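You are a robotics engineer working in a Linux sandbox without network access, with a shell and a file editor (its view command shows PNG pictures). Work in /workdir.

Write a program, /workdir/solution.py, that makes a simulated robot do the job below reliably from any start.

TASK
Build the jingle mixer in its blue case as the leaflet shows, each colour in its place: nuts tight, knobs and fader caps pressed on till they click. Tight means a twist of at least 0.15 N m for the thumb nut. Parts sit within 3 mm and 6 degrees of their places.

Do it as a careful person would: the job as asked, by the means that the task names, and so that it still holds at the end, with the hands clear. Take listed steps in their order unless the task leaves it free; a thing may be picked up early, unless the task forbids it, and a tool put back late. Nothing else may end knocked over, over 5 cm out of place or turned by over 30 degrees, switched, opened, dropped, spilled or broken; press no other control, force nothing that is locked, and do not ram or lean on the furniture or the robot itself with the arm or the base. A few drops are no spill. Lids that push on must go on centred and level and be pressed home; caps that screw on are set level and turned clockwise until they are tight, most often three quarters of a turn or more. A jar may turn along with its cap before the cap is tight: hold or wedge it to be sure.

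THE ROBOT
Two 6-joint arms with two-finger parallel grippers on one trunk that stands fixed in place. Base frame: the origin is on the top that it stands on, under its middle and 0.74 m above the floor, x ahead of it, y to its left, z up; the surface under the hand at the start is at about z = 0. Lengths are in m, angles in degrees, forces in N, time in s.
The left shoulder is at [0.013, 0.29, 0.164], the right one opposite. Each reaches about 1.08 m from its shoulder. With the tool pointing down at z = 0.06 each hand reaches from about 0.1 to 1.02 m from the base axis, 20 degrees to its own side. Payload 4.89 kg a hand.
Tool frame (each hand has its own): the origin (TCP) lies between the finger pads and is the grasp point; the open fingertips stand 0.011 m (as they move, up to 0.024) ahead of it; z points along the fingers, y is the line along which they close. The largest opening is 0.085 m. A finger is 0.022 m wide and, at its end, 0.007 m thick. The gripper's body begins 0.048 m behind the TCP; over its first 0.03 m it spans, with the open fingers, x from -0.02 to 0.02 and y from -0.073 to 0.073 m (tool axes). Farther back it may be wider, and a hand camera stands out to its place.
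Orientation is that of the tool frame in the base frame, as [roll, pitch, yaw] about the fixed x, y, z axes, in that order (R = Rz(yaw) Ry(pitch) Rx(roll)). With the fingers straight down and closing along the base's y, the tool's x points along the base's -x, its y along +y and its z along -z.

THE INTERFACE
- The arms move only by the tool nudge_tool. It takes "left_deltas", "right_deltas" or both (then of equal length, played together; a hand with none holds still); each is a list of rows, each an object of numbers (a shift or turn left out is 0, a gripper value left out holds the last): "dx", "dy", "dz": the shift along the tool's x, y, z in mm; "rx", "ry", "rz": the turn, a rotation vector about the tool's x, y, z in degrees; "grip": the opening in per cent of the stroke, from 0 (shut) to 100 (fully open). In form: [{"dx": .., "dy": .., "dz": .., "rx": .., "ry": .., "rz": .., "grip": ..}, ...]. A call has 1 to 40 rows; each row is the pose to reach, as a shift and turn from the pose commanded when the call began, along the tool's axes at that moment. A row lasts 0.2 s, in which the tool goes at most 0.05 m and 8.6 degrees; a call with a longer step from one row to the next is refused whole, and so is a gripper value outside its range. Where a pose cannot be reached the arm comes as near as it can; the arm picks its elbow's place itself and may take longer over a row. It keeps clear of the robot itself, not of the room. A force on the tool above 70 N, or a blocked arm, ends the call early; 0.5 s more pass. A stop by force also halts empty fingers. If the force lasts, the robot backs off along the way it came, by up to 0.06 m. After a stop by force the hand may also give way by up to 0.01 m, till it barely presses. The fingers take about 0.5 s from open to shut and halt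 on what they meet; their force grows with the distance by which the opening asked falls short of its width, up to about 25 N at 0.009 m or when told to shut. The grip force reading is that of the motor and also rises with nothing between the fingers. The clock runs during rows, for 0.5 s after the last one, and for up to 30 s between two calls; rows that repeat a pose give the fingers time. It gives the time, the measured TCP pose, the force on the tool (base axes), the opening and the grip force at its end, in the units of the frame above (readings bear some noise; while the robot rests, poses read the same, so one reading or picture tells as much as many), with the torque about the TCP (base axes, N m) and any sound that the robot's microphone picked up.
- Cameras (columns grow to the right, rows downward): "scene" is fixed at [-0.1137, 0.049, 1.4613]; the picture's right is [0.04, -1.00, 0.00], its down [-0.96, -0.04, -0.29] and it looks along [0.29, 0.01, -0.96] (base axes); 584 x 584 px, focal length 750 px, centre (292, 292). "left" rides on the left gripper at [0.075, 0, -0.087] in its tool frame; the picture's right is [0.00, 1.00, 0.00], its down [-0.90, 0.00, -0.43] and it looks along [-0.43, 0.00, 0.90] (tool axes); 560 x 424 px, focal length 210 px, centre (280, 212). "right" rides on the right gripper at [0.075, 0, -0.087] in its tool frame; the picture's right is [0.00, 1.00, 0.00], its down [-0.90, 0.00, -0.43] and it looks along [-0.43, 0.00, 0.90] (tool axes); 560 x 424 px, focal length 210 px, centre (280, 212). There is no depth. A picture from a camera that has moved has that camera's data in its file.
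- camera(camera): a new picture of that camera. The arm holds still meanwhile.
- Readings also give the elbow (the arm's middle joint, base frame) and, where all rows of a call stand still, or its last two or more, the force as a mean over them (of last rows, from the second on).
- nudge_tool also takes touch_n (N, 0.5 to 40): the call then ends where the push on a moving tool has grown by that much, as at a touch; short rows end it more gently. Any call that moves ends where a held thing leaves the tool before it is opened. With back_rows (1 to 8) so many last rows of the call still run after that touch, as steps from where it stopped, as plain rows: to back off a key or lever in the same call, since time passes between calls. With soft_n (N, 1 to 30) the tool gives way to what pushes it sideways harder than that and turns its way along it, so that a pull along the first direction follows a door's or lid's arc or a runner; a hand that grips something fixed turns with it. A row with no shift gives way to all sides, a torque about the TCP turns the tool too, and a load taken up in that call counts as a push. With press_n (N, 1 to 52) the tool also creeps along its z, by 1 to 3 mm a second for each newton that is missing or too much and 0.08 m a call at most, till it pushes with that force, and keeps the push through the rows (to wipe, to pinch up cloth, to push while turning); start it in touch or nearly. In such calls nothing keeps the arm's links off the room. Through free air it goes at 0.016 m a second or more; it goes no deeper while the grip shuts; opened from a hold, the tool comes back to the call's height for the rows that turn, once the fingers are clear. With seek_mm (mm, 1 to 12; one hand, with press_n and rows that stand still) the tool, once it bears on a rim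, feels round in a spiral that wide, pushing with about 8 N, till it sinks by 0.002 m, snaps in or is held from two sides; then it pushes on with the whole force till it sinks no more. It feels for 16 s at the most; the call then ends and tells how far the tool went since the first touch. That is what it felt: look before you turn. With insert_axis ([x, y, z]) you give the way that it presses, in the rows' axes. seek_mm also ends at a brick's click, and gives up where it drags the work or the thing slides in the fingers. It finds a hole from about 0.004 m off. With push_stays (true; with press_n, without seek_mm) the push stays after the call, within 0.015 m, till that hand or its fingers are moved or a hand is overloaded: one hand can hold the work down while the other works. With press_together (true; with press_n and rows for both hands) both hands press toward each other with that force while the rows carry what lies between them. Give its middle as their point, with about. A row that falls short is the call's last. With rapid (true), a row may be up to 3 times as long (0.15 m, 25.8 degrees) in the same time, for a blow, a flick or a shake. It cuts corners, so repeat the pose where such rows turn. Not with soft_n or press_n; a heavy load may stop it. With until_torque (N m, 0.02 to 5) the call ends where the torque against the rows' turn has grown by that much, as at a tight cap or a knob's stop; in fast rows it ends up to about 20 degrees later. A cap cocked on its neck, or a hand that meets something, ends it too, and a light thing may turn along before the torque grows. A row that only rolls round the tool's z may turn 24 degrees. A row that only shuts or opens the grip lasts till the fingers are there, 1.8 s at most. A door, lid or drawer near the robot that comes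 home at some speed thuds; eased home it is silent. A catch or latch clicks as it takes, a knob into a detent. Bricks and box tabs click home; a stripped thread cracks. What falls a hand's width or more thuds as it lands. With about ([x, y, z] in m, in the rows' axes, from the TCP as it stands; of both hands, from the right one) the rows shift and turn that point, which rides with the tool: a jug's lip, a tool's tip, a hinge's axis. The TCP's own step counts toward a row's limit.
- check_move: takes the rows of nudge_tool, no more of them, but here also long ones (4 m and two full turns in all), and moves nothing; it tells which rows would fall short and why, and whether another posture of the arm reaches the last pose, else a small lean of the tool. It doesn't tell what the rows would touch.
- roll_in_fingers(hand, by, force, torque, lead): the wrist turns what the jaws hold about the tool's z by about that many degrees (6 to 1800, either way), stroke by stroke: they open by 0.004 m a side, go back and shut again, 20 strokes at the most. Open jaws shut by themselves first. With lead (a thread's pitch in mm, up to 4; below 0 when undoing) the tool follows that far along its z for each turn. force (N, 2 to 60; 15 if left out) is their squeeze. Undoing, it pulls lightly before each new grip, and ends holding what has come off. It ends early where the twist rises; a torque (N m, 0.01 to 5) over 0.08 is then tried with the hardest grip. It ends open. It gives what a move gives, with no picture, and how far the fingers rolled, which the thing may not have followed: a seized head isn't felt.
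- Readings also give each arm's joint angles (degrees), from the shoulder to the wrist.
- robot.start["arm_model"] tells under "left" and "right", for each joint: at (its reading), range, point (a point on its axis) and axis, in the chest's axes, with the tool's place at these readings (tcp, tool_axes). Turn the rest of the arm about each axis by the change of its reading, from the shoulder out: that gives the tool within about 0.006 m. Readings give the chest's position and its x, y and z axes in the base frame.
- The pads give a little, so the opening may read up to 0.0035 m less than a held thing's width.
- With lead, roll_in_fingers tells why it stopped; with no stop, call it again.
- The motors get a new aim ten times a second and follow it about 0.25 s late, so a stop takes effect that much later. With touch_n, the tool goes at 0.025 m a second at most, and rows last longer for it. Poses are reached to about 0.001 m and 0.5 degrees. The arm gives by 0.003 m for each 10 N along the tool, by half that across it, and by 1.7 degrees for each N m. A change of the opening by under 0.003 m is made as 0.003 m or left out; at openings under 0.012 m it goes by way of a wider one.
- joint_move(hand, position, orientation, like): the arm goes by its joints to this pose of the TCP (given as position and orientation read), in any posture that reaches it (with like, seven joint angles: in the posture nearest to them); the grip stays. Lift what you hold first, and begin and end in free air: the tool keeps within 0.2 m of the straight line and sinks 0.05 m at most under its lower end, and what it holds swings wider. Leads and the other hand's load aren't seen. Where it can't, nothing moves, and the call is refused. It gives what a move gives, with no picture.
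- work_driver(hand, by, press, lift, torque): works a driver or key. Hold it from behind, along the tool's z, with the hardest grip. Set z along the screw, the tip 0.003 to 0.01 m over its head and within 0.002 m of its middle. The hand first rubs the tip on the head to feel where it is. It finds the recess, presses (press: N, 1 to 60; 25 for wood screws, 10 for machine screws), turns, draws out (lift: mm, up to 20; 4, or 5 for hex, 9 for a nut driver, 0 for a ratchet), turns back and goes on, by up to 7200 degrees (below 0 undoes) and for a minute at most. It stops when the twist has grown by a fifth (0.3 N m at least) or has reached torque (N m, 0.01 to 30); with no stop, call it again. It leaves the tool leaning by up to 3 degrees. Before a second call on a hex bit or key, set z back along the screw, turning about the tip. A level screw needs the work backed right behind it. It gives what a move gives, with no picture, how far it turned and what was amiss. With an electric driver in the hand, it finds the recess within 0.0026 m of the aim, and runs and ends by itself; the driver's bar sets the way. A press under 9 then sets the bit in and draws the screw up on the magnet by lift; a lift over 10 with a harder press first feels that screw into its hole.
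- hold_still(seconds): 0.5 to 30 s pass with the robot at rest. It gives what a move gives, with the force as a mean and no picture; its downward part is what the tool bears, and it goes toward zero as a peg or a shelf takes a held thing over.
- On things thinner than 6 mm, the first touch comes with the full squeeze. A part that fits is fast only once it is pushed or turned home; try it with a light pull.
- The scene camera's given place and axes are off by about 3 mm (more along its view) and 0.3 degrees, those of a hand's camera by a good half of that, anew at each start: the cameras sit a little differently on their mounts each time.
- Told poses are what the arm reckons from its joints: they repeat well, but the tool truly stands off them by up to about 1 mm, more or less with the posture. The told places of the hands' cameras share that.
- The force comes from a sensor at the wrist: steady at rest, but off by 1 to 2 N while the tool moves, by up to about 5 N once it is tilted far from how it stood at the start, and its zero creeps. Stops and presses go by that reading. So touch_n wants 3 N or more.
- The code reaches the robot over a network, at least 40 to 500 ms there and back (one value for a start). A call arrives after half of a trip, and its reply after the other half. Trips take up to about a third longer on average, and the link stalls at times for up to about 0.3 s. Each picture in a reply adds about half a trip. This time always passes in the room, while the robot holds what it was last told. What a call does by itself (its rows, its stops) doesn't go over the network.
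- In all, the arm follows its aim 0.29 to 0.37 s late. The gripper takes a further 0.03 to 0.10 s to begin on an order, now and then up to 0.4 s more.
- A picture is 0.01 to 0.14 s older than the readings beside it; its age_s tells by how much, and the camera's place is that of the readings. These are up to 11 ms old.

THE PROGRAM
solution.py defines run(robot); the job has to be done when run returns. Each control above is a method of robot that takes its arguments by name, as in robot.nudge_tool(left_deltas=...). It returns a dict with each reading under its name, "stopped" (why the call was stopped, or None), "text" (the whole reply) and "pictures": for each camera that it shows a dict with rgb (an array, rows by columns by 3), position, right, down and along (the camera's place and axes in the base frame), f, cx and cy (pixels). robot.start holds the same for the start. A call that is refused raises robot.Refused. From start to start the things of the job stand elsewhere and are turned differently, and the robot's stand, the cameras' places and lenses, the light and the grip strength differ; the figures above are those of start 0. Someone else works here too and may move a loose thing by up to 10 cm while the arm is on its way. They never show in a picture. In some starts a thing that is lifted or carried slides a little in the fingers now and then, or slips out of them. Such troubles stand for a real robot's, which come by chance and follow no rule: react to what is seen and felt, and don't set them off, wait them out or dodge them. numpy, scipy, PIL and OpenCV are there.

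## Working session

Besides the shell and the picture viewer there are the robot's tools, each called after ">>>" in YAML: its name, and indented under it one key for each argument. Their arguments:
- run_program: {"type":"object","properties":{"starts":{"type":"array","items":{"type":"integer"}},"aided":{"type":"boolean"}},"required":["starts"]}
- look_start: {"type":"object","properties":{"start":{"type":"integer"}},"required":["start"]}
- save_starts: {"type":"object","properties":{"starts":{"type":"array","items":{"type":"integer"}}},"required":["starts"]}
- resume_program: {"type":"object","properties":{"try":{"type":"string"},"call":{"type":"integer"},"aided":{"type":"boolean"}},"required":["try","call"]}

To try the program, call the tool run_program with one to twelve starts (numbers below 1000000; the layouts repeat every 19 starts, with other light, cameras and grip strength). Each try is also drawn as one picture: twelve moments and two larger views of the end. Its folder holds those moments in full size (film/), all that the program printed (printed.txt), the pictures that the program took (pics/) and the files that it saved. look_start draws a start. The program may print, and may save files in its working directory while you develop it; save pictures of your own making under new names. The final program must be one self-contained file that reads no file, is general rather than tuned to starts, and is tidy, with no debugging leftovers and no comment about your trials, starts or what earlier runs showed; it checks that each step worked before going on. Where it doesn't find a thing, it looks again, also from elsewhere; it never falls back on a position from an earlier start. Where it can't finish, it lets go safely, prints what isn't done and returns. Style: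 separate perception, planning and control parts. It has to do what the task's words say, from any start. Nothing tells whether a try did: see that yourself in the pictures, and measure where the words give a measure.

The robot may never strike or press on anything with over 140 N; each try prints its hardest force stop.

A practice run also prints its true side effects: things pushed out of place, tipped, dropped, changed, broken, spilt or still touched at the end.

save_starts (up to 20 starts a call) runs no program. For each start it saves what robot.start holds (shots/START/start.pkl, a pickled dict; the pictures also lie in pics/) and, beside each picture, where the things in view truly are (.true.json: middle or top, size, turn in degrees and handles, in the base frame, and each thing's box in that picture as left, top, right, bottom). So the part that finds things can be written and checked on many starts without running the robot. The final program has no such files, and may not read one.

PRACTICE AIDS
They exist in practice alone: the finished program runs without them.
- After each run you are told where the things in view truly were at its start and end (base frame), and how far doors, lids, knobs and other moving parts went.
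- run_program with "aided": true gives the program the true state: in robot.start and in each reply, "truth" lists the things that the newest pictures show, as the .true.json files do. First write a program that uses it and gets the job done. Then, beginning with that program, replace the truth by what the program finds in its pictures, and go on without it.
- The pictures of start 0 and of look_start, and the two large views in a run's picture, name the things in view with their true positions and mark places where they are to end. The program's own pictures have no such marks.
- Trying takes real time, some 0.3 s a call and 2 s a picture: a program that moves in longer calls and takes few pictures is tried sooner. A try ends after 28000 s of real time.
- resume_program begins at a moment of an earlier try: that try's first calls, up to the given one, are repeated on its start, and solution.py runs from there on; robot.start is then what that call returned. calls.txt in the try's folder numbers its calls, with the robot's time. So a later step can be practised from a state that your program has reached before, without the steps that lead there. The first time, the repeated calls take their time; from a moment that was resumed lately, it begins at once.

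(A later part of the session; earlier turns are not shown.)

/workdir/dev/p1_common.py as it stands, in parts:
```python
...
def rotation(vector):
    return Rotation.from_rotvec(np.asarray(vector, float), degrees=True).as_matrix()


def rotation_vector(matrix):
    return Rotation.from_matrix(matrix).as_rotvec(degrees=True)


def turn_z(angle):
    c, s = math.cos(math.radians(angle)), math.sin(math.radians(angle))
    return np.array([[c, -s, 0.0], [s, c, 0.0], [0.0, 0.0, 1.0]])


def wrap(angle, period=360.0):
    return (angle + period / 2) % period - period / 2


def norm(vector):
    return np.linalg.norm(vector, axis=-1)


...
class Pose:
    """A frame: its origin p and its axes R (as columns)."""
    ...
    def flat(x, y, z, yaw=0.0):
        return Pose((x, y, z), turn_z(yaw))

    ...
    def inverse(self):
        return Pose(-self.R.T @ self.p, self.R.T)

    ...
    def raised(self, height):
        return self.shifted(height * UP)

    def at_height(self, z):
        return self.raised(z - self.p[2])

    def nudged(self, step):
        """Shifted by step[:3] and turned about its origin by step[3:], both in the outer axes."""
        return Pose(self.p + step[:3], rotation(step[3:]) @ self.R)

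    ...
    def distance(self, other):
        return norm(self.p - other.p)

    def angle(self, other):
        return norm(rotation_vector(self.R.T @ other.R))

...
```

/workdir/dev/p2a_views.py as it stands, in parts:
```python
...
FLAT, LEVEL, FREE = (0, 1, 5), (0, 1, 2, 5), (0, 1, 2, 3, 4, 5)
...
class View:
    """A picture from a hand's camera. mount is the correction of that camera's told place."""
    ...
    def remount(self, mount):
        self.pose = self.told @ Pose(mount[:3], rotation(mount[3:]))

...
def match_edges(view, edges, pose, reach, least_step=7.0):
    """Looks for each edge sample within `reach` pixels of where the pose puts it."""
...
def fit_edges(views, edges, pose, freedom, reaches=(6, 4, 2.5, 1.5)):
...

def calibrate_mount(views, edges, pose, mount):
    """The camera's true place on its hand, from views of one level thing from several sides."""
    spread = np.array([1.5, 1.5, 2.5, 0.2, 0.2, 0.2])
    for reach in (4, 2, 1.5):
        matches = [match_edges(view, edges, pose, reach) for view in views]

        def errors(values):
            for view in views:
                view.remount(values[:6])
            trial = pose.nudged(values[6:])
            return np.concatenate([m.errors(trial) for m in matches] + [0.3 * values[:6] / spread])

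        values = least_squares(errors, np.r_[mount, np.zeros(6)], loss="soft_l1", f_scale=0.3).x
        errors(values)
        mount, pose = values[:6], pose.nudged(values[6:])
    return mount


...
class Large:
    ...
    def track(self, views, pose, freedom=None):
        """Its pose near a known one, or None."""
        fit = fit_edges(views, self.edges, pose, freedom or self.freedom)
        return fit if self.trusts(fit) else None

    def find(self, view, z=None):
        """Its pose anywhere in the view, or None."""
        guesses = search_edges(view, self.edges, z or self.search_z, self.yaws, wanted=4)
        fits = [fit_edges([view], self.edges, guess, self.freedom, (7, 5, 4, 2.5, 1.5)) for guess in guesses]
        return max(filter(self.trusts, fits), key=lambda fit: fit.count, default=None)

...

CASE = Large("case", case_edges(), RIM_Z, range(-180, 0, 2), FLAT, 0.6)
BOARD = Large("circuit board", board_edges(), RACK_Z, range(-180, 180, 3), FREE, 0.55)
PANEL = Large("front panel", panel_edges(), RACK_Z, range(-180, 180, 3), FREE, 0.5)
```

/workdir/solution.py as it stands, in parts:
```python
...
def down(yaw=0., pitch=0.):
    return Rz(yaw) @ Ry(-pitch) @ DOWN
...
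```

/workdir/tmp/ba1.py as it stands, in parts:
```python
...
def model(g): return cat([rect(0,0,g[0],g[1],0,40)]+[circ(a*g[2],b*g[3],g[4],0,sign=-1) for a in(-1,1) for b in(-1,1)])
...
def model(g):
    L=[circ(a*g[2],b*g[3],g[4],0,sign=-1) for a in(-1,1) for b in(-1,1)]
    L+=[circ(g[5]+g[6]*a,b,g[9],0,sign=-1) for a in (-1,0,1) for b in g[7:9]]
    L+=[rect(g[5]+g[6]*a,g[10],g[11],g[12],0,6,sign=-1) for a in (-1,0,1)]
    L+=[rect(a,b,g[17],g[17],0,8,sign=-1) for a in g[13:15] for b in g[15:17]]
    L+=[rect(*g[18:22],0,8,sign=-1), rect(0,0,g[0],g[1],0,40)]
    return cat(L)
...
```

View /workdir/runs/011_start19/film.png

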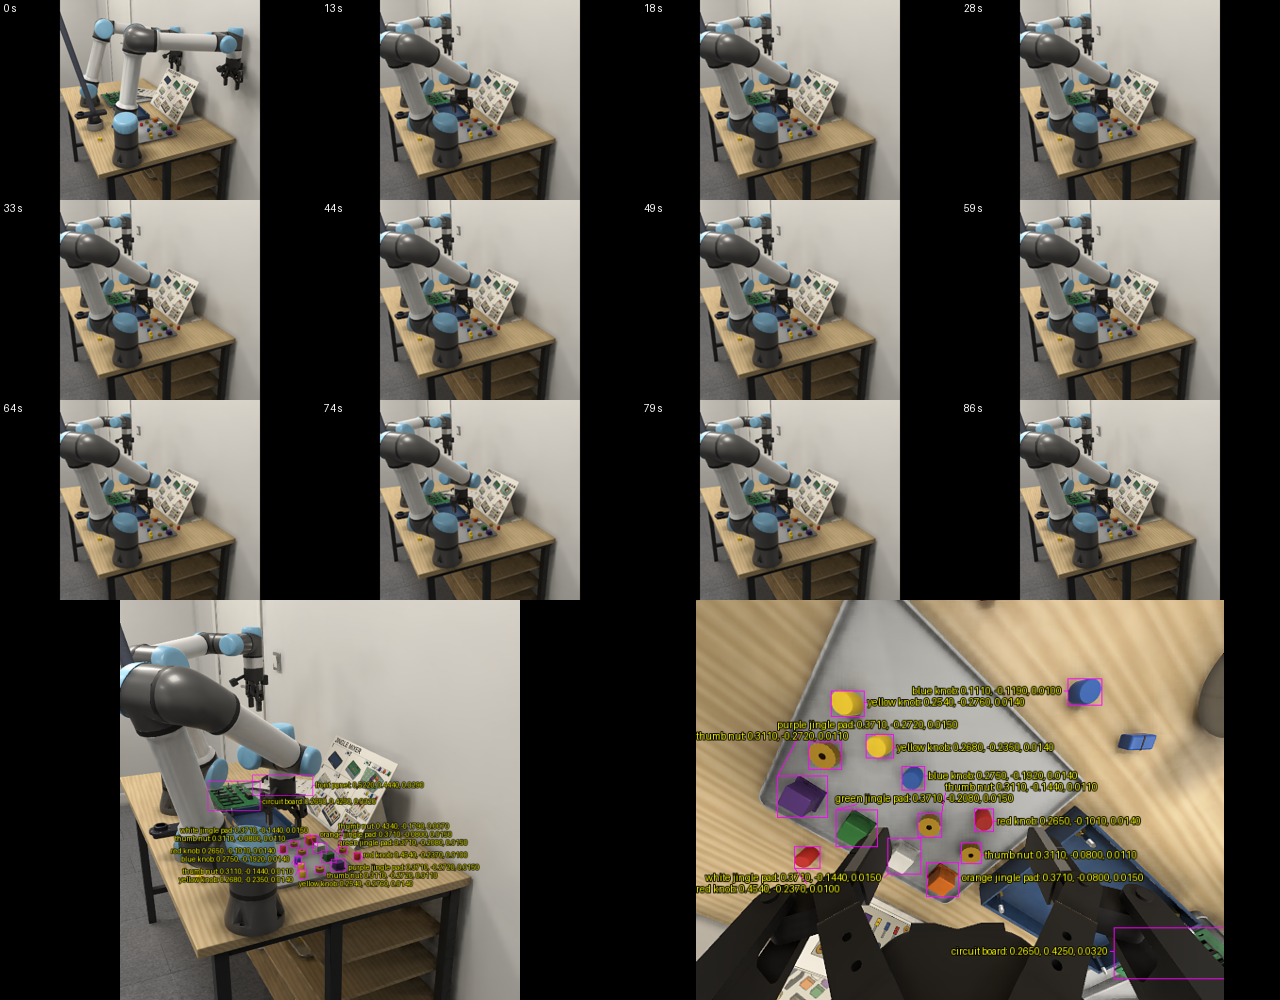

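```bash
cd /workdir; cat > dev/p3a_reach.py <<'EOF'
# ======================================================================================
# Planning
# ======================================================================================

TIP = 23.7
WRIST_BACK = 242.0
FINGERS_DOWN = np.diag([-1.0, 1.0, -1.0])


def hand_pose(position, yaw=0.0, pitch=0.0):
    """Fingers down. At yaw 0 the camera is on the robot's side; pitch tips the fingers ahead."""
    return Pose(position, turn_z(yaw) @ rotation((0, -pitch, 0)) @ FINGERS_DOWN)


def hand_yaw(pose):
    R = pose.R @ FINGERS_DOWN
    return math.degrees(math.atan2(R[1, 0] - R[0, 1], R[0, 0] + R[1, 1]))


class Reach:
    """A rough model of one arm: which way it heads for a pose, and how its wrist must turn."""

    def __init__(self, model):
        points = 1000 * np.array(model["point"])
        self.base = points[0, :2]
        self.offset = (points[5] - points[0]) @ model["axis"][1]

    def radius(self, pose):
        return norm(pose((0, 0, -WRIST_BACK))[:2] - self.base)

    def heading(self, pose):
        x, y = pose((0, 0, -WRIST_BACK))[:2] - self.base
        return math.degrees(math.atan2(y, x) - math.asin(np.clip(self.offset / math.hypot(x, y), -1, 1)))

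    def roll(self, pose):
        return wrap(hand_yaw(pose) - self.heading(pose))

    def likely(self, pose):
        return 240 < self.radius(pose) < 890 and abs(self.roll(pose)) < 165

    def between(self, start, end, fractions):
        """Poses on the way, with the wrist turning the way round that its range allows."""
        yaws = [self.heading(pose) + self.roll(pose) for pose in (start, end)]
        leans = [rotation_vector(turn_z(-yaw) @ pose.R @ FINGERS_DOWN) for yaw, pose in zip(yaws, (start, end))]
        return [Pose(start.p + f * (end.p - start.p),
                     turn_z(yaws[0] + f * (yaws[1] - yaws[0]))
                     @ rotation(leans[0] + f * (leans[1] - leans[0])) @ FINGERS_DOWN) for f in fractions]

    def path(self, poses, step, turn):
        """The way through the poses, cut into steps no longer than the given ones."""
        path = []
        for start, end in itertools.pairwise(poses):
            rough = self.between(start, end, np.linspace(0, 1, 9))
            swing = 8 * max(a.angle(b) for a, b in itertools.pairwise(rough))
            count = max(1, math.ceil(start.distance(end) / step), math.ceil(swing / turn))
            path += self.between(start, end, np.arange(1, count + 1) / count)
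        return path


EOF
cat > dev/p4a_control.py <<'EOF'
# ======================================================================================
# Control
# ======================================================================================

OPEN = 85.0


class Setback(Exception):
    """A step did not go as planned."""


class Rig:
    """The robot, with its newest readings."""

    def __init__(self, robot):
        self.robot = robot
        self.readings = robot.start
        self.left, self.right = Arm(self, "left"), Arm(self, "right")

    def call(self, control, **arguments):
        try:
            self.readings = getattr(self.robot, control)(**arguments)
        except self.robot.Refused as refusal:
            raise Setback(f"the robot refused a move: {refusal}") from refusal
        return self.readings


class Arm:
    """One arm with its gripper and camera. aim is the pose that it was last told to reach."""

    def __init__(self, rig, side):
        self.rig, self.side = rig, side
        self.reach = Reach(rig.robot.start["arm_model"][side])
        self.aim = self.pose
        self.mount = np.zeros(6)

    def reading(self, name):
        return np.array(self.rig.readings[f"{self.side}_{name}"], float)

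    @property
    def pose(self):
        axes = Rotation.from_euler("xyz", self.reading("orientation"), degrees=True)
        return Pose(1000 * self.reading("position"), axes.as_matrix())

    @property
    def opening(self):
        return 1000 * float(self.reading("gripper_width"))

    def look(self):
        picture = self.rig.robot.camera(camera=self.side)["pictures"][self.side]
        return View(picture, self.opening, self.mount)

    def rows(self, path, grip):
        rows = []
        for pose in path:
            step = self.aim.inverse() @ pose
            row = dict(zip(("dx", "dy", "dz", "rx", "ry", "rz"), map(float, (*step.p, *rotation_vector(step.R)))))
            rows.append(row if grip is None else {**row, "grip": float(100 * grip / OPEN)})
        return {f"{self.side}_deltas": rows}

    def reaches(self, *poses, grip=None):
        rows = self.rows(self.reach.path([self.aim, *poses], 400, 60), grip)
        try:
            return "fall short" not in self.rig.robot.check_move(**rows)["text"]
        except self.rig.robot.Refused:
            return False

    def follow(self, path, grip=None, **options):
        """Runs the path, one pose a row. Returns why it was stopped, or None."""
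        while path:
            count = next((i for i, pose in enumerate(path) if i == 40 or self.aim.angle(pose) > 170), len(path))
            reply = self.rig.call("nudge_tool", **self.rows(path[:count], grip), **options)
            self.aim, path = path[count - 1], path[count:]
            if reply["stopped"] or "press_n" in options or "out of reach" in reply["text"]:
                self.aim = self.pose
                return reply["stopped"] or ("out of reach" if "out of reach" in reply["text"] else None)
        return None

    def move(self, *poses, step=40.0, turn=8.0, rest=0, grip=None, **options):
        path = self.reach.path([self.aim, *poses], step, turn)
        return self.follow(path + path[-1:] * rest, grip, **options)

    def grip(self, opening):
        self.follow([self.aim] * 2, opening)


EOF
cat > dev/dbg.py <<'EOF'

import pickle, time
np.set_printoptions(suppress=True, linewidth=200, precision=2)
_STD = ('t:', 'left_', 'right_', 'chest', 'left joints', 'right joints')
_N = [0]
_LOG = open('log.txt', 'w')
def log(*a): print(*a, file=_LOG, flush=True)
def ps(p): return f'{p.p.round(1)} yaw {p.yaw:.2f} tilt {p.tilt:.2f}'
def hs(p): return f'{p.p.round(1)} yaw {hand_yaw(p):.1f} lean {np.degrees(p.R[:2,2]).round(1)}'
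class _Spy:
    def __init__(s, robot):
        s._r = robot; s.start = robot.start; s.Refused = robot.Refused; s.last = robot.start; s.truth = []
        if 'left_position' not in s.start: s.start = robot.hold_still(seconds=0.5); _N[0] += 1
        if 'arm_model' not in s.start:
            s.start = dict(s.start, arm_model={h: dict(point=[[.06, k*.42, 0]]+[[.5, k*(.42-.1336), 0]]*6, axis=[[0, 1, 0]]*7) for h, k in (('left', 1), ('right', -1))})
    def __getattr__(s, name):
        def f(**kw):
            _N[0] += 1
            r = getattr(s._r, name)(**kw)
            if name == 'camera':
                c = kw['camera']; s.truth = r.get('truth', [])
                m = getattr(_RIG[0], c).mount if c != 'scene' else None
                pickle.dump(dict(r, read={k: v for k, v in s.last.items() if k not in ('pictures', 'truth')}, mount=m), open(f'v{_N[0]:03d}.pkl', 'wb'))
                log(_N[0], 'camera', c)
            elif name == 'check_move': log(_N[0], 'check', r['text'][:110])
            else:
                s.last = r
                h = kw.get('hand') or ('left' if 'left_deltas' in kw else 'right')
                P = Pose(1000*np.array(r[h+'_position']), Rotation.from_euler('xyz', r[h+'_orientation'], degrees=True).as_matrix())
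                ex = [l for l in r['text'].split('\n') if not l.startswith(_STD)]
                log(_N[0], f"t{r['t']:.0f}", h[0], name[:5], {k: v for k, v in kw.items() if 'deltas' not in k and k != 'hand'} or '', hs(P), 'F', r[h+'_force'], 'T', r[h+'_wrist_torque'], 'w', round(1000*r[h+'_gripper_width'], 1), r[h+'_finger_force'], ex or '')
            return r
        return f
_RIG = [None]
_init = Rig.__init__
def _new(s, robot): _RIG[0] = s; _init(s, _Spy(robot))
Rig.__init__ = _new
def truth(*names):
    T = [t for t in _RIG[0].robot.truth if any(n in t['name'] for n in names)]
    for t in T: log('   true', t['name'], t['centre'], t['yaw'], t['tilt'], t['foot_top_z'])
    return T
EOF
cat > dev/mk.sh <<'EOF'
#!/bin/sh
cd /workdir; cat dev/p[0-9]*.py dev/dbg.py "$@" > solution.py
EOF
chmod +x dev/mk.sh
cat > tmp/e1.py <<'EOF'
def calib(a, T, pose):
    V=[]
    for yaw,z,back in ((0,200,0),(-80,130,0),(80,130,0),(0,100,30)):
        y = yaw + (-20 if a.side=='left' else 20)*(yaw!=0)
        a.move(hand_pose(np.r_[pose.p[:2],z]+turn_z(y)@(back,0,0), y), rest=1); V.append(a.look())
    f=T.track(V[:1],pose,FREE)
    a.mount=calibrate_mount(V,T.edges,f.pose,a.mount); log('mount',a.mount)
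    for v in V: f=T.track([v],f.pose,FREE); log(ps(f.pose),f.share)
    return T.track(V,f.pose)
def run(robot):
    rig=Rig(robot); a,b=rig.left,rig.right
    a.move(a.aim.at_height(345),hand_pose((330,110,345)),hand_pose((330,110,260)),rest=1)
    b.move(b.aim.at_height(345),hand_pose((380,-400,300)))
    CASE.freedom=LEVEL
    case=CASE.find(a.look()).pose; log(ps(case))
    case=calib(a,CASE,case).pose; log('case',ps(case))
    a.move(hand_pose((340,420,200)),rest=1); board=BOARD.find(a.look()).pose; log('board',ps(board)); truth('board')
    g=hand_pose(board((-4,10,43)),board.yaw+90)
    a.move(g.raised(50),grip=25,rest=1); board=BOARD.track([a.look()],board).pose; log('board',ps(board))
    g=hand_pose(board((-4,10,43.5)),board.yaw+90)
    a.move(g,step=10,touch_n=5); a.grip(0); a.move(g.raised(50),step=10,rest=1)
    f=BOARD.track([a.look()],board.raised(50)); held=a.pose.inverse()@f.pose; log(ps(f.pose),f.share)
    goal=case.at_height(22)
    a.move(goal.raised(35)@held.inverse(),step=25,rest=2)
    v=a.look(); f=BOARD.track([v],a.pose@held); held=a.pose.inverse()@f.pose; log(ps(f.pose),f.share); truth('board')
    f=fit_edges([v],CASE.edges,case,FLAT); log('case',ps(f.pose),f.share,f.count)
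    a.move(goal.raised(30)@held.inverse())
    a.move(goal.raised(-3)@held.inverse(),step=2,touch_n=4)
    a.grip(25); a.move(a.aim.at_height(120),rest=1)
    board=BOARD.track([a.look()],goal).pose; log('board',ps(board)); truth('board')
    a.grip(85)
    board=calib(a,BOARD,board).pose; log('board',ps(board))
    a.move(hand_pose((380,450,250)))
    b.move(hand_pose((330,-100,250)))
    log('case',ps(calib(b,CASE,case).pose))
    board=calib(b,BOARD,board).pose; log('board',ps(board))
    for y,fr in ((-208,0),(-80,1),(-272,2),(-144,3)):
        g=hand_pose((370.5,y,35))
        b.move(g.at_height(100),grip=45,rest=1); b.look(); b.move(g,step=10,touch_n=5); b.grip(0)
        t=hand_pose(board((*FRAMES[fr],31)),board.yaw+90)
        b.move(g.at_height(95),t.at_height(95),t.raised(8),rest=1); b.look()
        b.move(t.raised(-4),step=2,touch_n=4); b.grip(33); b.move(b.aim.at_height(100),rest=1); b.look()
    truth('pad')
    b.move(hand_pose((330,-100,250)),hand_pose((380,-400,300)))
EOF
dev/mk.sh tmp/e1.py
```

```text
(no output)
```

>>> run_program:
  starts: [0]
  aided: true

```text
start 0: the program ran to its end; ended at 150 s after 94 calls; force stops 0; side effects: none; picture: runs/012_start0/film.png
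truly, at the start (base frame, m): circuit board middle [0.265, 0.425, 0.032], turned -90.0 degrees; front panel middle [0.522, 0.444, 0.029], turned 133.0 degrees; green jingle pad middle [0.371, -0.208, 0.015], turned -90.0 degrees; orange jingle pad middle [0.371, -0.08, 0.015], turned -90.0 degrees; purple jingle pad middle [0.371, -0.272, 0.015], turned -90.0 degrees; white jingle pad middle [0.371, -0.144, 0.015], turned -90.0 degrees; thumb nut middle [0.311, -0.08, 0.011], turned -90.0 degrees; thumb nut middle [0.311, -0.144, 0.011], turned -90.0 degrees; thumb nut middle [0.434, -0.179, 0.007], turned -92.0 degrees; thumb nut middle [0.311, -0.272, 0.011], turned -90.0 degrees; red knob middle [0.265, -0.101, 0.014], turned -126.0 degrees; red knob middle [0.454, -0.237, 0.01], turned -6.0 degrees; blue knob middle [0.275, -0.192, 0.014], turned 16.0 degrees; blue knob middle [0.111, -0.119, 0.01], turned 52.0 degrees; yellow knob middle [0.268, -0.235, 0.014], turned -116.0 degrees; yellow knob middle [0.254, -0.276, 0.014], turned -90.0 degrees
truly, at the end (base frame, m): circuit board middle [0.27, 0.111, 0.036], turned -90.0 degrees; front panel middle [0.522, 0.444, 0.029], turned 133.0 degrees; green jingle pad middle [0.266, 0.071, 0.034], turned -90.0 degrees; orange jingle pad middle [0.267, 0.029, 0.034], turned -91.0 degrees; purple jingle pad middle [0.224, 0.071, 0.034], turned -90.0 degrees; white jingle pad middle [0.224, 0.028, 0.034], turned -91.0 degrees; thumb nut middle [0.311, -0.08, 0.011], turned -90.0 degrees; thumb nut middle [0.311, -0.144, 0.011], turned -90.0 degrees; thumb nut middle [0.434, -0.179, 0.007], turned -92.0 degrees; thumb nut middle [0.311, -0.272, 0.011], turned -90.0 degrees; red knob middle [0.265, -0.101, 0.014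], turned -126.0 degrees; red knob middle [0.454, -0.237, 0.01], turned -6.0 degrees; blue knob middle [0.275, -0.192, 0.014], turned 16.0 degrees; blue knob middle [0.111, -0.119, 0.01], turned 52.0 degrees; yellow knob middle [0.268, -0.235, 0.014], turned -116.0 degrees; yellow knob middle [0.254, -0.276, 0.014], turned -90.0 degrees
```

```bash
cd /workdir; grep -v camera $(ls -d runs/*_start0 | tail -1)/log.txt | sed 's/ T \[[^]]*\]//; s/nudge//' | cut -c1-170
```

```text
1 t3 l   [329.5 110.4 260.3] yaw 0.1 lean [ 0. -0.] F [0.1, -0.1, 0.1] w 85.3 0.0 
2 t6 r   [ 379.5 -399.9  299.9] yaw 0.0 lean [ 0.1 -0. ] F [0.3, 0.2, 0.6] w 85.3 0.1 
[269.  109.6   1.6] yaw -89.96 tilt 0.00
4 t8 l   [268.7 109.8 199.9] yaw 0.1 lean [ 0. -0.] F [0.2, 0.2, -0.2] w 85.3 0.0 
6 t11 l   [269.1 110.  130.2] yaw -100.0 lean [-0.2  0.1] F [0.1, 0.0, 0.0] w 85.3 0.0 
8 t17 l   [269.1 110.  129.9] yaw 59.9 lean [-0.1 -0.1] F [0.1, -0.2, -0.1] w 85.3 0.0 
10 t19 l   [298.9 110.2 100. ] yaw -0.1 lean [0.  0.2] F [-0.3, -0.4, 0.2] w 85.3 0.1 
mount [ 0.1   0.82  0.43  0.09 -0.05 -0.04]
[269.2 109.7   1.1] yaw -89.97 tilt 0.34 1.0
[269.2 109.7   0.9] yaw -89.95 tilt 0.11 0.9943502824858758
[269.2 109.6   1.1] yaw -89.97 tilt 0.29 0.9947368421052631
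[269.2 109.6   1.1] yaw -89.97 tilt 0.17 1.0
case [269.2 109.6   1. ] yaw -89.97 tilt 0.17
12 t22 l   [340.  420.4 200.2] yaw 0.0 lean [-0.   0.1] F [0.2, -0.3, -0.5] w 85.3 0.0 
board [264.1 424.5  18.3] yaw -89.93 tilt 0.48
   true circuit board [0.265, 0.425, 0.032] -90.0 0 [0.016, 0.047]
14 t24 l   [274.4 428.1 111.5] yaw -0.1 lean [ 0.1 -0.1] F [0.5, -0.2, 0.1] w 24.8 0.1 
board [264.6 424.7  18.3] yaw -89.91 tilt 0.25
16 t27 l  {'touch_n': 5} [274.8 428.8  62.1] yaw -0.1 lean [-0.  -0.1] F [0.1, 0.0, 0.6] w 24.8 0.0 
17 t29 l   [274.8 428.8  62.2] yaw -0.1 lean [ 0.1 -0.1] F [-0.1, 0.3, 1.1] w 6.0 24.3 
18 t31 l   [274.5 428.4 111.8] yaw -0.1 lean [ 0.1 -0.1] F [0.0, -0.2, -2.3] w 6.0 23.5 
[264.4 424.   68. ] yaw -89.86 tilt 0.13 0.8956521739130435
20 t34 l   [278.9 114.  100.5] yaw -0.1 lean [ 0.1 -0.1] F [-0.1, 0.5, -1.5] w 6.0 24.3 
[268.7 109.7  56.7] yaw -90.06 tilt 0.10 0.8724637681159421
   true circuit board [0.269, 0.11, 0.07] -90.0 0 [0.054, 0.086]
case [269.6 109.7   1. ] yaw -89.96 tilt 0.17 0.4147727272727273 73
22 t36 l   [278.8 114.3  95.5] yaw -0.1 lean [ 0.1 -0. ] F [-0.1, 0.2, -1.4] w 6.0 24.2 
23 t40 l  {'touch_n': 4} [279.8 114.1  66.1] yaw -0.1 lean [ 0.1 -0.1] F [0.1, -0.4, 0.4] w 6.0 24.0 ["stopped in row 17 (left hand): the force on the tool changed by as 
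24 t41 l   [279.8 114.1  66.1] yaw -0.1 lean [ 0.1 -0.1] F [-0.1, -0.2, 0.1] w 24.8 0.2 
25 t42 l   [279.4 114.1 120. ] yaw -0.1 lean [ 0.1 -0.1] F [0.0, -0.1, -0.2] w 24.8 0.1 
board [269.3 109.5  22.6] yaw -90.23 tilt 0.20
   true circuit board [0.27, 0.11, 0.036] -90.0 0 [0.02, 0.051]
27 t44 l   [279.4 114.1 119.9] yaw -0.1 lean [ 0.1 -0.1] F [0.1, -0.1, -0.4] w 84.8 0.0 
28 t46 l   [269.1 109.4 199.9] yaw -0.1 lean [ 0.1 -0.1] F [-0.2, 0.1, -0.3] w 84.8 0.2 
30 t49 l   [268.9 109.3 130. ] yaw -99.9 lean [0.1 0.1] F [-0.1, 0.1, 0.3] w 84.8 0.1 
32 t54 l   [268.9 109.3 130. ] yaw 60.2 lean [-0.2  0. ] F [-0.1, 0.0, 0.4] w 84.8 0.1 
34 t57 l   [299.  109.3 100. ] yaw 0.1 lean [-0.1  0.2] F [-0.2, 0.2, 0.2] w 84.8 0.1 
mount [ 1.71  0.79  0.96  0.18 -0.44  0.42]
[269.4 109.9  21.9] yaw -90.82 tilt 0.37 0.8613333333333333
[269.2 109.9  21.8] yaw -90.66 tilt 0.09 0.8259587020648967
[269.2 109.9  21.8] yaw -90.70 tilt 0.19 0.8407079646017699
[269.2 109.9  22.1] yaw -90.73 tilt 0.12 0.7588075880758808
board [269.2 109.9  21.9] yaw -90.71 tilt 0.10
36 t60 l   [379.5 450.1 250.1] yaw 0.1 lean [-0.1 -0.2] F [0.0, -0.2, 0.3] w 84.8 0.0 
37 t63 r   [328.8 -99.8 249.7] yaw -0.0 lean [-0.  -0.3] F [-0.1, -0.5, -0.2] w 85.3 0.0 
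38 t65 r   [268.3 110.  199.1] yaw 0.0 lean [-0.  0.] F [0.4, -0.3, -0.1] w 85.3 0.1 
40 t67 r   [268.2 109.5 129.5] yaw -60.0 lean [-0.   0.2] F [0.3, 0.3, 0.4] w 85.3 0.1 
42 t73 r   [268.1 109.6 129.2] yaw 99.9 lean [-0.2  0.2] F [0.5, 0.1, 0.1] w 85.3 0.1 
44 t76 r   [298.5 109.6  99.6] yaw -0.2 lean [-0.1  0.1] F [0.1, -0.1, -0.2] w 85.3 0.0 
mount [ 0.47 -0.26  1.35  0.04  0.4  -0.55]
[270.1 109.8  -0.8] yaw -89.42 tilt 0.25 1.0
[270.2 109.9  -1. ] yaw -89.46 tilt 0.05 0.9842105263157894
[270.2 109.8  -0.9] yaw -89.48 tilt 0.18 1.0
[270.2 109.9  -0.9] yaw -89.45 tilt 0.09 1.0
case [270.2 109.9  -0.9] yaw -89.45 tilt 0.09
46 t78 r   [267.9 109.8 200. ] yaw -0.1 lean [0.  0.1] F [0.2, 0.4, -0.3] w 85.3 0.1 
48 t81 r   [268.5 109.5 129.6] yaw -60.0 lean [-0.2 -0.2] F [0.1, 0.1, 0.0] w 85.3 0.0 
50 t86 r   [268.5 109.5 129.3] yaw 100.2 lean [0.1 0.2] F [0.6, 0.0, 0.3] w 85.3 0.1 
52 t90 r   [298.5 110.3 100. ] yaw -0.1 lean [-0.1 -0.2] F [0.1, -0.2, 0.2] w 85.3 0.0 
mount [ 1.5  -7.18 16.25  0.07  0.05  0.03]
[270.1 109.7   4.1] yaw -90.24 tilt 0.11 0.8613333333333333
[270.  109.9   4. ] yaw -90.28 tilt 0.14 0.8724035608308606
[270.1 109.6   4.2] yaw -90.27 tilt 0.11 0.8333333333333334
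[270.3 109.7   4. ] yaw -90.28 tilt 0.09 0.7756756756756756
board [270.2 109.7   4.1] yaw -90.28 tilt 0.07
54 t93 r   [ 369.5 -207.8  100. ] yaw 0.0 lean [-0.1 -0.1] F [0.1, 0.1, -0.1] w 45.2 0.1 
56 t96 r  {'touch_n': 5} [ 370.  -207.7   34.7] yaw 0.0 lean [-0.1 -0.2] F [-0.1, -0.3, 0.0] w 45.2 0.1 
57 t98 r   [ 369.9 -207.8   35. ] yaw 0.0 lean [-0.1 -0.1] F [0.0, -0.5, 0.5] w 26.0 24.8 
58 t101 r   [265.4  70.4  51.8] yaw 0.0 lean [-0.1 -0.3] F [-2.2, -6.2, 23.8] w 26.0 24.5 
60 t102 r  {'touch_n': 4} [265.1  70.9  52.2] yaw 0.0 lean [-0.1 -0.1] F [-0.1, 1.2, 1.7] w 26.0 24.6 ["stopped in row 3 (right hand): the force on the tool changed by as
61 t104 r   [265.2  69.9  51.9] yaw 0.0 lean [-0.1 -0.1] F [0.2, 0.1, -0.1] w 33.2 0.1 
62 t105 r   [265.2  69.4  99.3] yaw 0.0 lean [-0.1 -0.1] F [0.5, -0.5, -0.7] w 33.2 0.1 
64 t107 r   [369.7 -81.9  99.1] yaw 0.0 lean [-0.1 -0.1] F [-0.2, 0.1, 0.1] w 45.2 0.0 
66 t110 r  {'touch_n': 5} [369.4 -81.6  33.9] yaw 0.0 lean [-0.1 -0.2] F [0.0, 0.3, -0.3] w 45.2 0.1 
67 t112 r   [369.8 -81.6  34.1] yaw -0.0 lean [-0.  -0.1] F [0.4, -0.1, -0.1] w 26.0 25.2 
68 t114 r   [266.1  27.3  51.1] yaw -0.6 lean [0.2 0.2] F [-1.8, -2.6, 21.9] w 26.0 24.6 
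70 t115 r  {'touch_n': 4} [265.9  27.7  51.2] yaw -0.6 lean [0.1 0.1] F [0.1, 0.8, 1.6] w 26.0 24.8 ["stopped in row 2 (right hand): the force on the tool changed by as m
71 t117 r   [266.   26.6  50.8] yaw -0.6 lean [0.1 0.1] F [0.1, 0.3, -0.2] w 33.2 0.0 
72 t118 r   [265.7  26.4  99.8] yaw -0.6 lean [0.1 0.1] F [0.2, 0.3, -0.3] w 33.2 0.0 
74 t121 r   [ 370.9 -273.2   99.9] yaw -0.0 lean [0.  0.2] F [0.4, 0.4, -0.2] w 45.2 0.1 
76 t124 r  {'touch_n': 5} [ 370.6 -273.1   34.8] yaw -0.0 lean [0.  0.1] F [0.1, 0.5, -0.1] w 45.2 0.1 
77 t125 r   [ 370.6 -273.    34.8] yaw -0.0 lean [0.  0.2] F [0.4, 0.2, -0.2] w 26.0 24.9 
78 t129 r   [223.8  69.3  51.1] yaw -0.1 lean [ 0.1 -0. ] F [-1.3, -1.8, 21.1] w 26.0 25.2 
80 t130 r  {'touch_n': 4} [223.6  69.5  51.3] yaw -0.1 lean [0. 0.] F [0.3, 0.7, 1.8] w 26.0 24.3 ["stopped in row 2 (right hand): the force on the tool changed by as muc
81 t132 r   [223.5  68.3  51.4] yaw -0.1 lean [0. 0.] F [0.3, 0.4, -0.1] w 33.2 0.1 
82 t133 r   [223.6  68.3 100.5] yaw -0.1 lean [0. 0.] F [0.2, 0.3, -0.7] w 33.2 0.0 
84 t135 r   [ 370.5 -145.5   99.9] yaw -0.1 lean [0. 0.] F [-0.4, 0.8, -0.9] w 45.2 0.1 
86 t139 r  {'touch_n': 5} [ 370.3 -145.    35.4] yaw -0.1 lean [0. 0.] F [-0.2, 0.6, -0.1] w 45.2 0.1 
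87 t140 r   [ 370.3 -145.    35.2] yaw -0.1 lean [0. 0.] F [-0.3, 0.4, -0.1] w 26.0 24.1 
88 t143 r   [224.5  27.   51.2] yaw -0.5 lean [-0.1  0. ] F [-0.5, -4.6, 22.4] w 26.4 24.1 
90 t144 r  {'touch_n': 4} [224.4  27.4  51.5] yaw -0.6 lean [-0.1  0.1] F [0.6, 0.9, 2.5] w 26.0 24.5 ["stopped in row 2 (right hand): the force on the tool changed by as
91 t145 r   [224.3  26.9  51. ] yaw -0.6 lean [-0.1  0.1] F [0.2, 0.5, -0.3] w 33.2 0.0 
92 t147 r   [223.6  26.9  99.7] yaw -0.6 lean [-0.1  0.1] F [0.5, 0.3, -0.3] w 33.2 0.0 
   true green jingle pad [0.266, 0.071, 0.034] -90.0 0 [0.023, 0.045]
   true orange jingle pad [0.267, 0.029, 0.034] -91.0 0 [0.023, 0.045]
   true purple jingle pad [0.224, 0.071, 0.034] -90.0 0 [0.023, 0.045]
   true white jingle pad [0.224, 0.028, 0.034] -91.0 0 [0.023, 0.045]
94 t150 r   [ 380.4 -399.1  300.9] yaw 0.0 lean [0.2 0.1] F [-0.3, 0.7, -0.5] w 33.2 0.0 
```

```bash
cd /workdir; python3 - <<'EOF'
s=open('dev/p2a_views.py').read()
a=s.index('def calibrate_mount'); b=s.index('# ====',a)
s=s[:a]+'''def calibrate_mount(views, edges, pose):
    """The camera's true place on its hand, from views of one thing from several sides."""
    spread = np.array([1.5, 1.5, 2.5, 0.2, 0.2, 0.2])
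    mount = np.zeros(6)
    for reach in (7, 4, 2, 1.5):
        matches = [match_edges(view, edges, pose, reach) for view in views]

        def errors(values):
            for view in views:
                view.remount(values[:6])
            misses = np.concatenate([m.errors(pose.nudged(values[6:])) for m in matches])
            return np.r_[misses / (1 + (4 * misses / reach) ** 2) ** 0.25, values[:6] / spread]

        values = least_squares(errors, np.r_[mount, np.zeros(6)]).x
        errors(values)
        mount, pose = values[:6], pose.nudged(values[6:])
    return mount


'''+s[b:]
s=s.replace('range(-180, 0, 2), FLAT','range(-180, 0, 2), LEVEL')
open('dev/p2a_views.py','w').write(s)
s=open('dev/dbg.py').read()
s=s.replace("ex = [l for l in r['text'].split('\\n') if not l.startswith(_STD)]","ex = [l.replace('the force on the tool changed by as much as touch_n','TOUCH').replace('stopped in row','stop') for l in r['text'].split('\\n') if not l.startswith(_STD)]")
open('dev/dbg.py','w').write(s)
EOF
grep -m1 "stopped in" runs/012_start0/log.txt | cut -c120-
cat > tmp/e2.py <<'EOF'
def calib(a, T, pose):
    V=[]
    k=-1 if a.side=='left' else 1
    for yaw,z,dx,dy,pitch in ((0,200,0,-60*k,0),(-60*k,130,0,0,0),(100*k,130,0,0,0),(0,120,-30,40*k,20),(0,130,0,0,-20)):
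        a.move(hand_pose(np.r_[pose.p[:2],z]+(dx,dy,0), yaw,pitch), rest=1); V.append(a.look())
    a.mount=calibrate_mount(V,T.edges,pose); log('mount',a.mount)
    for v in V: f=T.track([v],pose,FREE); log(ps(f.pose),f.share)
    log('board',ps(BOARD.track(V,pose.at_height(22)).pose))
    return T.track(V,pose)
def run(robot):
    rig=Rig(robot); a,b=rig.left,rig.right
    case=Pose.flat(269.2,109.6,0,-90)
    b.move(hand_pose((330,-100,250)),grip=85); calib(b,CASE,case)
    rng=np.random.default_rng(0)
    for i in range(4):
        t=hand_pose(np.array([270,30,150])+rng.uniform(-20,20,3),rng.uniform(-5,5))
        b.move(t,rest=1)
        for j in range(3):
            e=np.r_[t.p-b.pose.p, rotation_vector(t.R@b.pose.R.T)]; log('err',e)
            g=b.aim.nudged(e*(j>0)); b.follow([g.nudged(np.array([4,4,4,2,2,2.])),g,g])
        log('err',np.r_[t.p-b.pose.p, rotation_vector(t.R@b.pose.R.T)])
    b.move(hand_pose((330,-100,250)),hand_pose((380,-400,300)))
    case=calib(a,CASE,case).pose; log('case',ps(case))
    a.move(hand_pose((400,420,250)),hand_pose((540,420,250)),rest=1); P=PANEL.find(a.look()).pose; log(ps(P))
    gr=lambda P:P@hand_pose((119,18,23.5),90)
    a.move(gr(P).raised(60),grip=28,rest=1); P=PANEL.track([a.look()],P).pose; log(ps(P))
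    a.move(gr(P).raised(6),step=10,touch_n=5); a.move(gr(P).raised(-2),step=1,touch_n=4); a.grip(0)
    held=a.pose.inverse()@P
    a.move(a.aim.raised(60),step=6,rest=2)
    f=PANEL.track([a.look()],a.pose@held); held=a.pose.inverse()@f.pose; log(ps(f.pose),f.share,f.count); truth('panel')
    goal=case.at_height(36)
    a.move(Pose.flat(380,400,85,P.yaw)@held.inverse(),Pose.flat(300,380,85,-90)@held.inverse(),goal.at_height(85)@held.inverse(),step=20,turn=6,rest=2)
    for z in (65,58):
        f=PANEL.track([a.look()],a.pose@held); held=a.pose.inverse()@f.pose; log(ps(f.pose),f.share,f.count); truth('panel')
        a.move(goal.at_height(z)@held.inverse(),step=5,rest=2)
    f=PANEL.track([a.look()],a.pose@held); held=a.pose.inverse()@f.pose; log(ps(f.pose),f.share,f.count); truth('panel')
    log('held',held.p,rotation_vector(held.R))
EOF
dev/mk.sh tmp/e2.py
cat > dev/lg.sh <<'EOF'
#!/bin/sh
# last run's log
cd /workdir; d=$(ls -dt runs/*/ | head -1); echo $d; grep -v camera $d/log.txt | sed 's/ T \[[^]]*\]//; s/nudge//' | cut -c1-${1:-170}
EOF
chmod +x dev/lg.sh
```

```text
.0 24.0 ["stopped in row 17 (left hand): the force on the tool changed by as much as was asked; the commanded pose now lies on the row's line, as far along as the tool got"]
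```

>>> resume_program:
  try: "012_start0"
  call: 94
  aided: true

```text
start 0: the program crashed; ended at 169 s after 11 calls; force stops 0; side effects: none; picture: runs/013_start0/film.png
truly, at the start (base frame, m): circuit board middle [0.265, 0.425, 0.032], turned -90.0 degrees; front panel middle [0.522, 0.444, 0.029], turned 133.0 degrees; green jingle pad middle [0.371, -0.208, 0.015], turned -90.0 degrees; orange jingle pad middle [0.371, -0.08, 0.015], turned -90.0 degrees; purple jingle pad middle [0.371, -0.272, 0.015], turned -90.0 degrees; white jingle pad middle [0.371, -0.144, 0.015], turned -90.0 degrees; thumb nut middle [0.311, -0.08, 0.011], turned -90.0 degrees; thumb nut middle [0.311, -0.144, 0.011], turned -90.0 degrees; thumb nut middle [0.434, -0.179, 0.007], turned -92.0 degrees; thumb nut middle [0.311, -0.272, 0.011], turned -90.0 degrees; red knob middle [0.265, -0.101, 0.014], turned -126.0 degrees; red knob middle [0.454, -0.237, 0.01], turned -6.0 degrees; blue knob middle [0.275, -0.192, 0.014], turned 16.0 degrees; blue knob middle [0.111, -0.119, 0.01], turned 52.0 degrees; yellow knob middle [0.268, -0.235, 0.014], turned -116.0 degrees; yellow knob middle [0.254, -0.276, 0.014], turned -90.0 degrees
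truly, at the end (base frame, m): circuit board middle [0.27, 0.111, 0.036], turned -90.0 degrees; front panel middle [0.522, 0.444, 0.029], turned 133.0 degrees; green jingle pad middle [0.266, 0.071, 0.034], turned -90.0 degrees; orange jingle pad middle [0.267, 0.029, 0.034], turned -91.0 degrees; purple jingle pad middle [0.224, 0.071, 0.034], turned -90.0 degrees; white jingle pad middle [0.224, 0.028, 0.034], turned -91.0 degrees; thumb nut middle [0.311, -0.08, 0.011], turned -90.0 degrees; thumb nut middle [0.311, -0.144, 0.011], turned -90.0 degrees; thumb nut middle [0.434, -0.179, 0.007], turned -92.0 degrees; thumb nut middle [0.311, -0.272, 0.011], turned -90.0 degrees; red knob middle [0.265, -0.101, 0.014], turned -126.0 degrees; red knob middle [0.454, -0.237, 0.01], turned -6.0 degrees; blue knob middle [0.275, -0.192, 0.014], turned 16.0 degrees; blue knob middle [0.111, -0.119, 0.01], turned 52.0 degrees; yellow knob middle [0.268, -0.235, 0.014], turned -116.0 degrees; yellow knob middle [0.254, -0.276, 0.014], turned -90.0 degrees
Traceback (most recent call last):
  File "solution.py", line 612, in run
    b.move(hand_pose((330,-100,250)),grip=85); calib(b,CASE,case)
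                                               ~~~~~^^^^^^^^^^^^^
  File "solution.py", line 607, in calib
    log('board',ps(BOARD.track(V,pose.at_height(22)).pose))
                   ^^^^^^^^^^^^^^^^^^^^^^^^^^^^^^^^^^^^^^
AttributeError: 'NoneType' object has no attribute 'pose'
```

```bash
cd /workdir; dev/lg.sh | grep -v -E "^[0-9]+ t[0-9]+ r" | tail -62
```

```text
runs/013_start0/
mount [ 1.63  0.45 -0.04  0.03  0.07 -0.12]
[270.3 110.1   1.1] yaw -89.96 tilt 0.09 1.0
[270.5 110.1   0.4] yaw -90.00 tilt 0.02 0.9946808510638298
[270.4 110.1   0.9] yaw -90.00 tilt 0.19 1.0
[270.4 110.1   0.5] yaw -90.01 tilt 0.07 0.9864864864864865
[270.3 109.9   0.5] yaw -89.98 tilt 0.10 1.0
```

```bash
cd /workdir; sed -i "/log('board',ps(BOARD.track/d" tmp/e2.py; python3 - <<'EOF'
s=open('dev/dbg.py').read()
s=s.replace("'the force on the tool changed by as much as touch_n'","\"the force on the tool changed by as much as was asked; the commanded pose now lies on the row's line, as far along as the tool got\"")
open('dev/dbg.py','w').write(s)
EOF
dev/mk.sh tmp/e2.py
```

```text
(no output)
```

>>> resume_program:
  try: "012_start0"
  call: 94
  aided: true

```text
start 0: the program crashed; ended at 238 s after 50 calls; force stops 0; side effects: none; picture: runs/014_start0/film.png
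truly, at the start (base frame, m): circuit board middle [0.265, 0.425, 0.032], turned -90.0 degrees; front panel middle [0.522, 0.444, 0.029], turned 133.0 degrees; green jingle pad middle [0.371, -0.208, 0.015], turned -90.0 degrees; orange jingle pad middle [0.371, -0.08, 0.015], turned -90.0 degrees; purple jingle pad middle [0.371, -0.272, 0.015], turned -90.0 degrees; white jingle pad middle [0.371, -0.144, 0.015], turned -90.0 degrees; thumb nut middle [0.311, -0.08, 0.011], turned -90.0 degrees; thumb nut middle [0.311, -0.144, 0.011], turned -90.0 degrees; thumb nut middle [0.434, -0.179, 0.007], turned -92.0 degrees; thumb nut middle [0.311, -0.272, 0.011], turned -90.0 degrees; red knob middle [0.265, -0.101, 0.014], turned -126.0 degrees; red knob middle [0.454, -0.237, 0.01], turned -6.0 degrees; blue knob middle [0.275, -0.192, 0.014], turned 16.0 degrees; blue knob middle [0.111, -0.119, 0.01], turned 52.0 degrees; yellow knob middle [0.268, -0.235, 0.014], turned -116.0 degrees; yellow knob middle [0.254, -0.276, 0.014], turned -90.0 degrees
truly, at the end (base frame, m): circuit board middle [0.27, 0.111, 0.036], turned -90.0 degrees; front panel middle [0.242, 0.515, 0.028], turned -36.0 degrees; green jingle pad middle [0.266, 0.071, 0.034], turned -90.0 degrees; orange jingle pad middle [0.267, 0.029, 0.034], turned -91.0 degrees; purple jingle pad middle [0.224, 0.071, 0.034], turned -90.0 degrees; white jingle pad middle [0.224, 0.028, 0.034], turned -91.0 degrees; thumb nut middle [0.311, -0.08, 0.011], turned -90.0 degrees; thumb nut middle [0.311, -0.144, 0.011], turned -90.0 degrees; thumb nut middle [0.434, -0.179, 0.007], turned -92.0 degrees; thumb nut middle [0.311, -0.272, 0.011], turned -90.0 degrees; red knob middle [0.265, -0.101, 0.014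], turned -126.0 degrees; red knob middle [0.454, -0.237, 0.01], turned -6.0 degrees; blue knob middle [0.275, -0.192, 0.014], turned 16.0 degrees; blue knob middle [0.111, -0.119, 0.01], turned 52.0 degrees; yellow knob middle [0.268, -0.235, 0.014], turned -116.0 degrees; yellow knob middle [0.254, -0.276, 0.014], turned -90.0 degrees
Traceback (most recent call last):
  File "solution.py", line 632, in run
    f=PANEL.track([a.look()],a.pose@held); held=a.pose.inverse()@f.pose; log(ps(f.pose),f.share,f.count); truth('panel')
                                                                 ^^^^^^
AttributeError: 'NoneType' object has no attribute 'pose'
```

```bash
cd /workdir; dev/lg.sh | grep -v -E "^[0-9]+ t[0-9]+ r" | tail -58
```

```text
runs/014_start0/
mount [ 1.63  0.45 -0.06  0.03  0.06 -0.13]
[270.3 110.1   1.1] yaw -89.95 tilt 0.08 1.0
[270.5 110.1   0.4] yaw -89.99 tilt 0.04 0.9946808510638298
[270.4 110.1   0.9] yaw -89.99 tilt 0.18 1.0
[270.4 110.1   0.6] yaw -89.98 tilt 0.05 0.9864864864864865
[270.4 109.9   0.5] yaw -89.97 tilt 0.12 1.0
err [ 1.88  1.59  1.14 -0.01 -0.1  -0.23]
err [ 1.88  1.09  1.04  0.09 -0.11 -0.23]
err [-0.32 -0.11 -0.26 -0.11 -0.09 -0.03]
err [-0.22  0.29 -0.06  0.01  0.1   0.07]
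err [ 1.83  1.01  1.67  0.1   0.   -0.21]
err [ 1.83  1.01  1.07  0.1   0.1  -0.1 ]
err [-0.47  0.11 -0.53 -0.29 -0.21 -0.1 ]
err [-0.07 -0.29  0.27  0.4   0.02 -0.21]
err [ 1.84  1.    1.53  0.4  -0.03 -0.07]
err [ 1.34  1.    1.33 -0.11 -0.09 -0.57]
err [0.24 0.1  0.23 0.43 0.26 0.43]
err [-0.06  0.1  -0.77 -0.12 -0.19 -0.17]
err [ 1.4   1.14  1.59  0.29 -0.12 -0.14]
err [ 1.1   1.34  0.59 -0.01 -0.1  -0.14]
err [ 0.4  -0.16  0.29  0.11  0.09 -0.04]
err [-0.2  -0.36  0.39 -0.1   0.01 -0.14]
29 t195 l   [268.8 169.6 199.9] yaw 0.1 lean [-0.1  0.1] F [-0.2, 0.4, 0.1] w 84.8 0.0 
31 t197 l   [269.4 109.3 130.2] yaw 59.9 lean [-0.1  0.1] F [0.2, 0.1, -0.2] w 84.8 0.1 
33 t203 l   [269.3 109.2 129.8] yaw -100.0 lean [-0.2  0. ] F [0.0, 0.4, 0.2] w 84.8 0.0 
35 t206 l   [239.2  69.5 119.7] yaw 0.0 lean [19.9 -0.3] F [-0.2, 1.1, 0.3] w 84.8 0.0 
37 t209 l   [269.7 109.3 129.9] yaw -0.1 lean [-19.5   0. ] F [-0.1, -1.5, -0.8] w 84.8 0.1 
mount [ 0.58  0.33  0.37 -0.01 -0.14 -0.06]
[269.3 109.7   0.9] yaw -89.97 tilt 0.13 1.0
[269.3 109.5   1. ] yaw -89.98 tilt 0.25 1.0
[269.3 109.8   0.9] yaw -89.97 tilt 0.12 1.0
[269.4 109.6   1.1] yaw -89.95 tilt 0.15 0.9933333333333333
[269.3 109.8   0.9] yaw -89.97 tilt 0.40 1.0
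case [269.3 109.7   1. ] yaw -89.98 tilt 0.00
39 t212 l   [540.2 419.6 249.7] yaw 0.2 lean [-0.1  0.1] F [-0.1, 0.0, -0.3] w 84.8 0.2 
[521.3 443.6  19.2] yaw 132.75 tilt 0.19
41 t217 l   [427.5 518.2 102.8] yaw -137.5 lean [-0.1 -0.1] F [0.0, -0.4, -0.2] w 28.4 0.1 
[521.4 443.8  19.1] yaw 132.73 tilt 0.15
43 t220 l  {'touch_n': 5} [427.6 518.6  49.1] yaw -137.4 lean [-0.1 -0.1] F [0.0, -0.2, 0.1] w 28.4 0.0 
44 t223 l  {'touch_n': 4} [427.5 518.4  42.2] yaw -137.4 lean [-0.1 -0.1] F [0.5, -0.3, 0.6] w 28.4 0.1 ['stop 8 (left hand): TOUCH']
45 t224 l   [427.7 518.4  43.1] yaw -137.4 lean [-0.1 -0.1] F [-1.5, -0.5, 3.7] w 9.6 24.5 
46 t228 l   [427.  519.1 102.1] yaw -137.4 lean [-0.1 -0.2] F [-0.2, -0.1, -3.6] w 10.4 24.9 
[519.8 445.   69.6] yaw 132.58 tilt 4.13 0.9288135593220339 274
   true front panel [0.521, 0.445, 0.079] 133.0 4 [0.057, 0.101]
48 t234 l   [362.6 498.6 105.7] yaw 28.0 lean [-0.9  2.1] F [0.1, 0.0, -3.7] w 10.4 24.2 
49 t238 l   [328.4 488.7 107.7] yaw 114.9 lean [-2.4 -1.2] F [0.4, -0.2, -0.2] w 0.0 20.4 ['stop 15 (left hand): the held thing left the tool; the commanded pose is now t
```

```bash
cd /workdir; tail -3 runs/014_start0/log.txt; ls runs/014_start0/film
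```

```text
48 t234 l nudge  [362.6 498.6 105.7] yaw 28.0 lean [-0.9  2.1] F [0.1, 0.0, -3.7] T [-0.31, -0.21, 0.03] w 10.4 24.2 
49 t238 l nudge  [328.4 488.7 107.7] yaw 114.9 lean [-2.4 -1.2] F [0.4, -0.2, -0.2] T [0.04, 0.06, 0.02] w 0.0 20.4 ['stop 15 (left hand): the held thing left the tool; the commanded pose is now the measured one']
50 camera left
00_147s.png
01_154s.png
02_166s.png
03_166s.png
04_175s.png
05_185s.png
06_197s.png
07_209s.png
08_220s.png
09_220s.png
10_234s.png
11_238s.png
```

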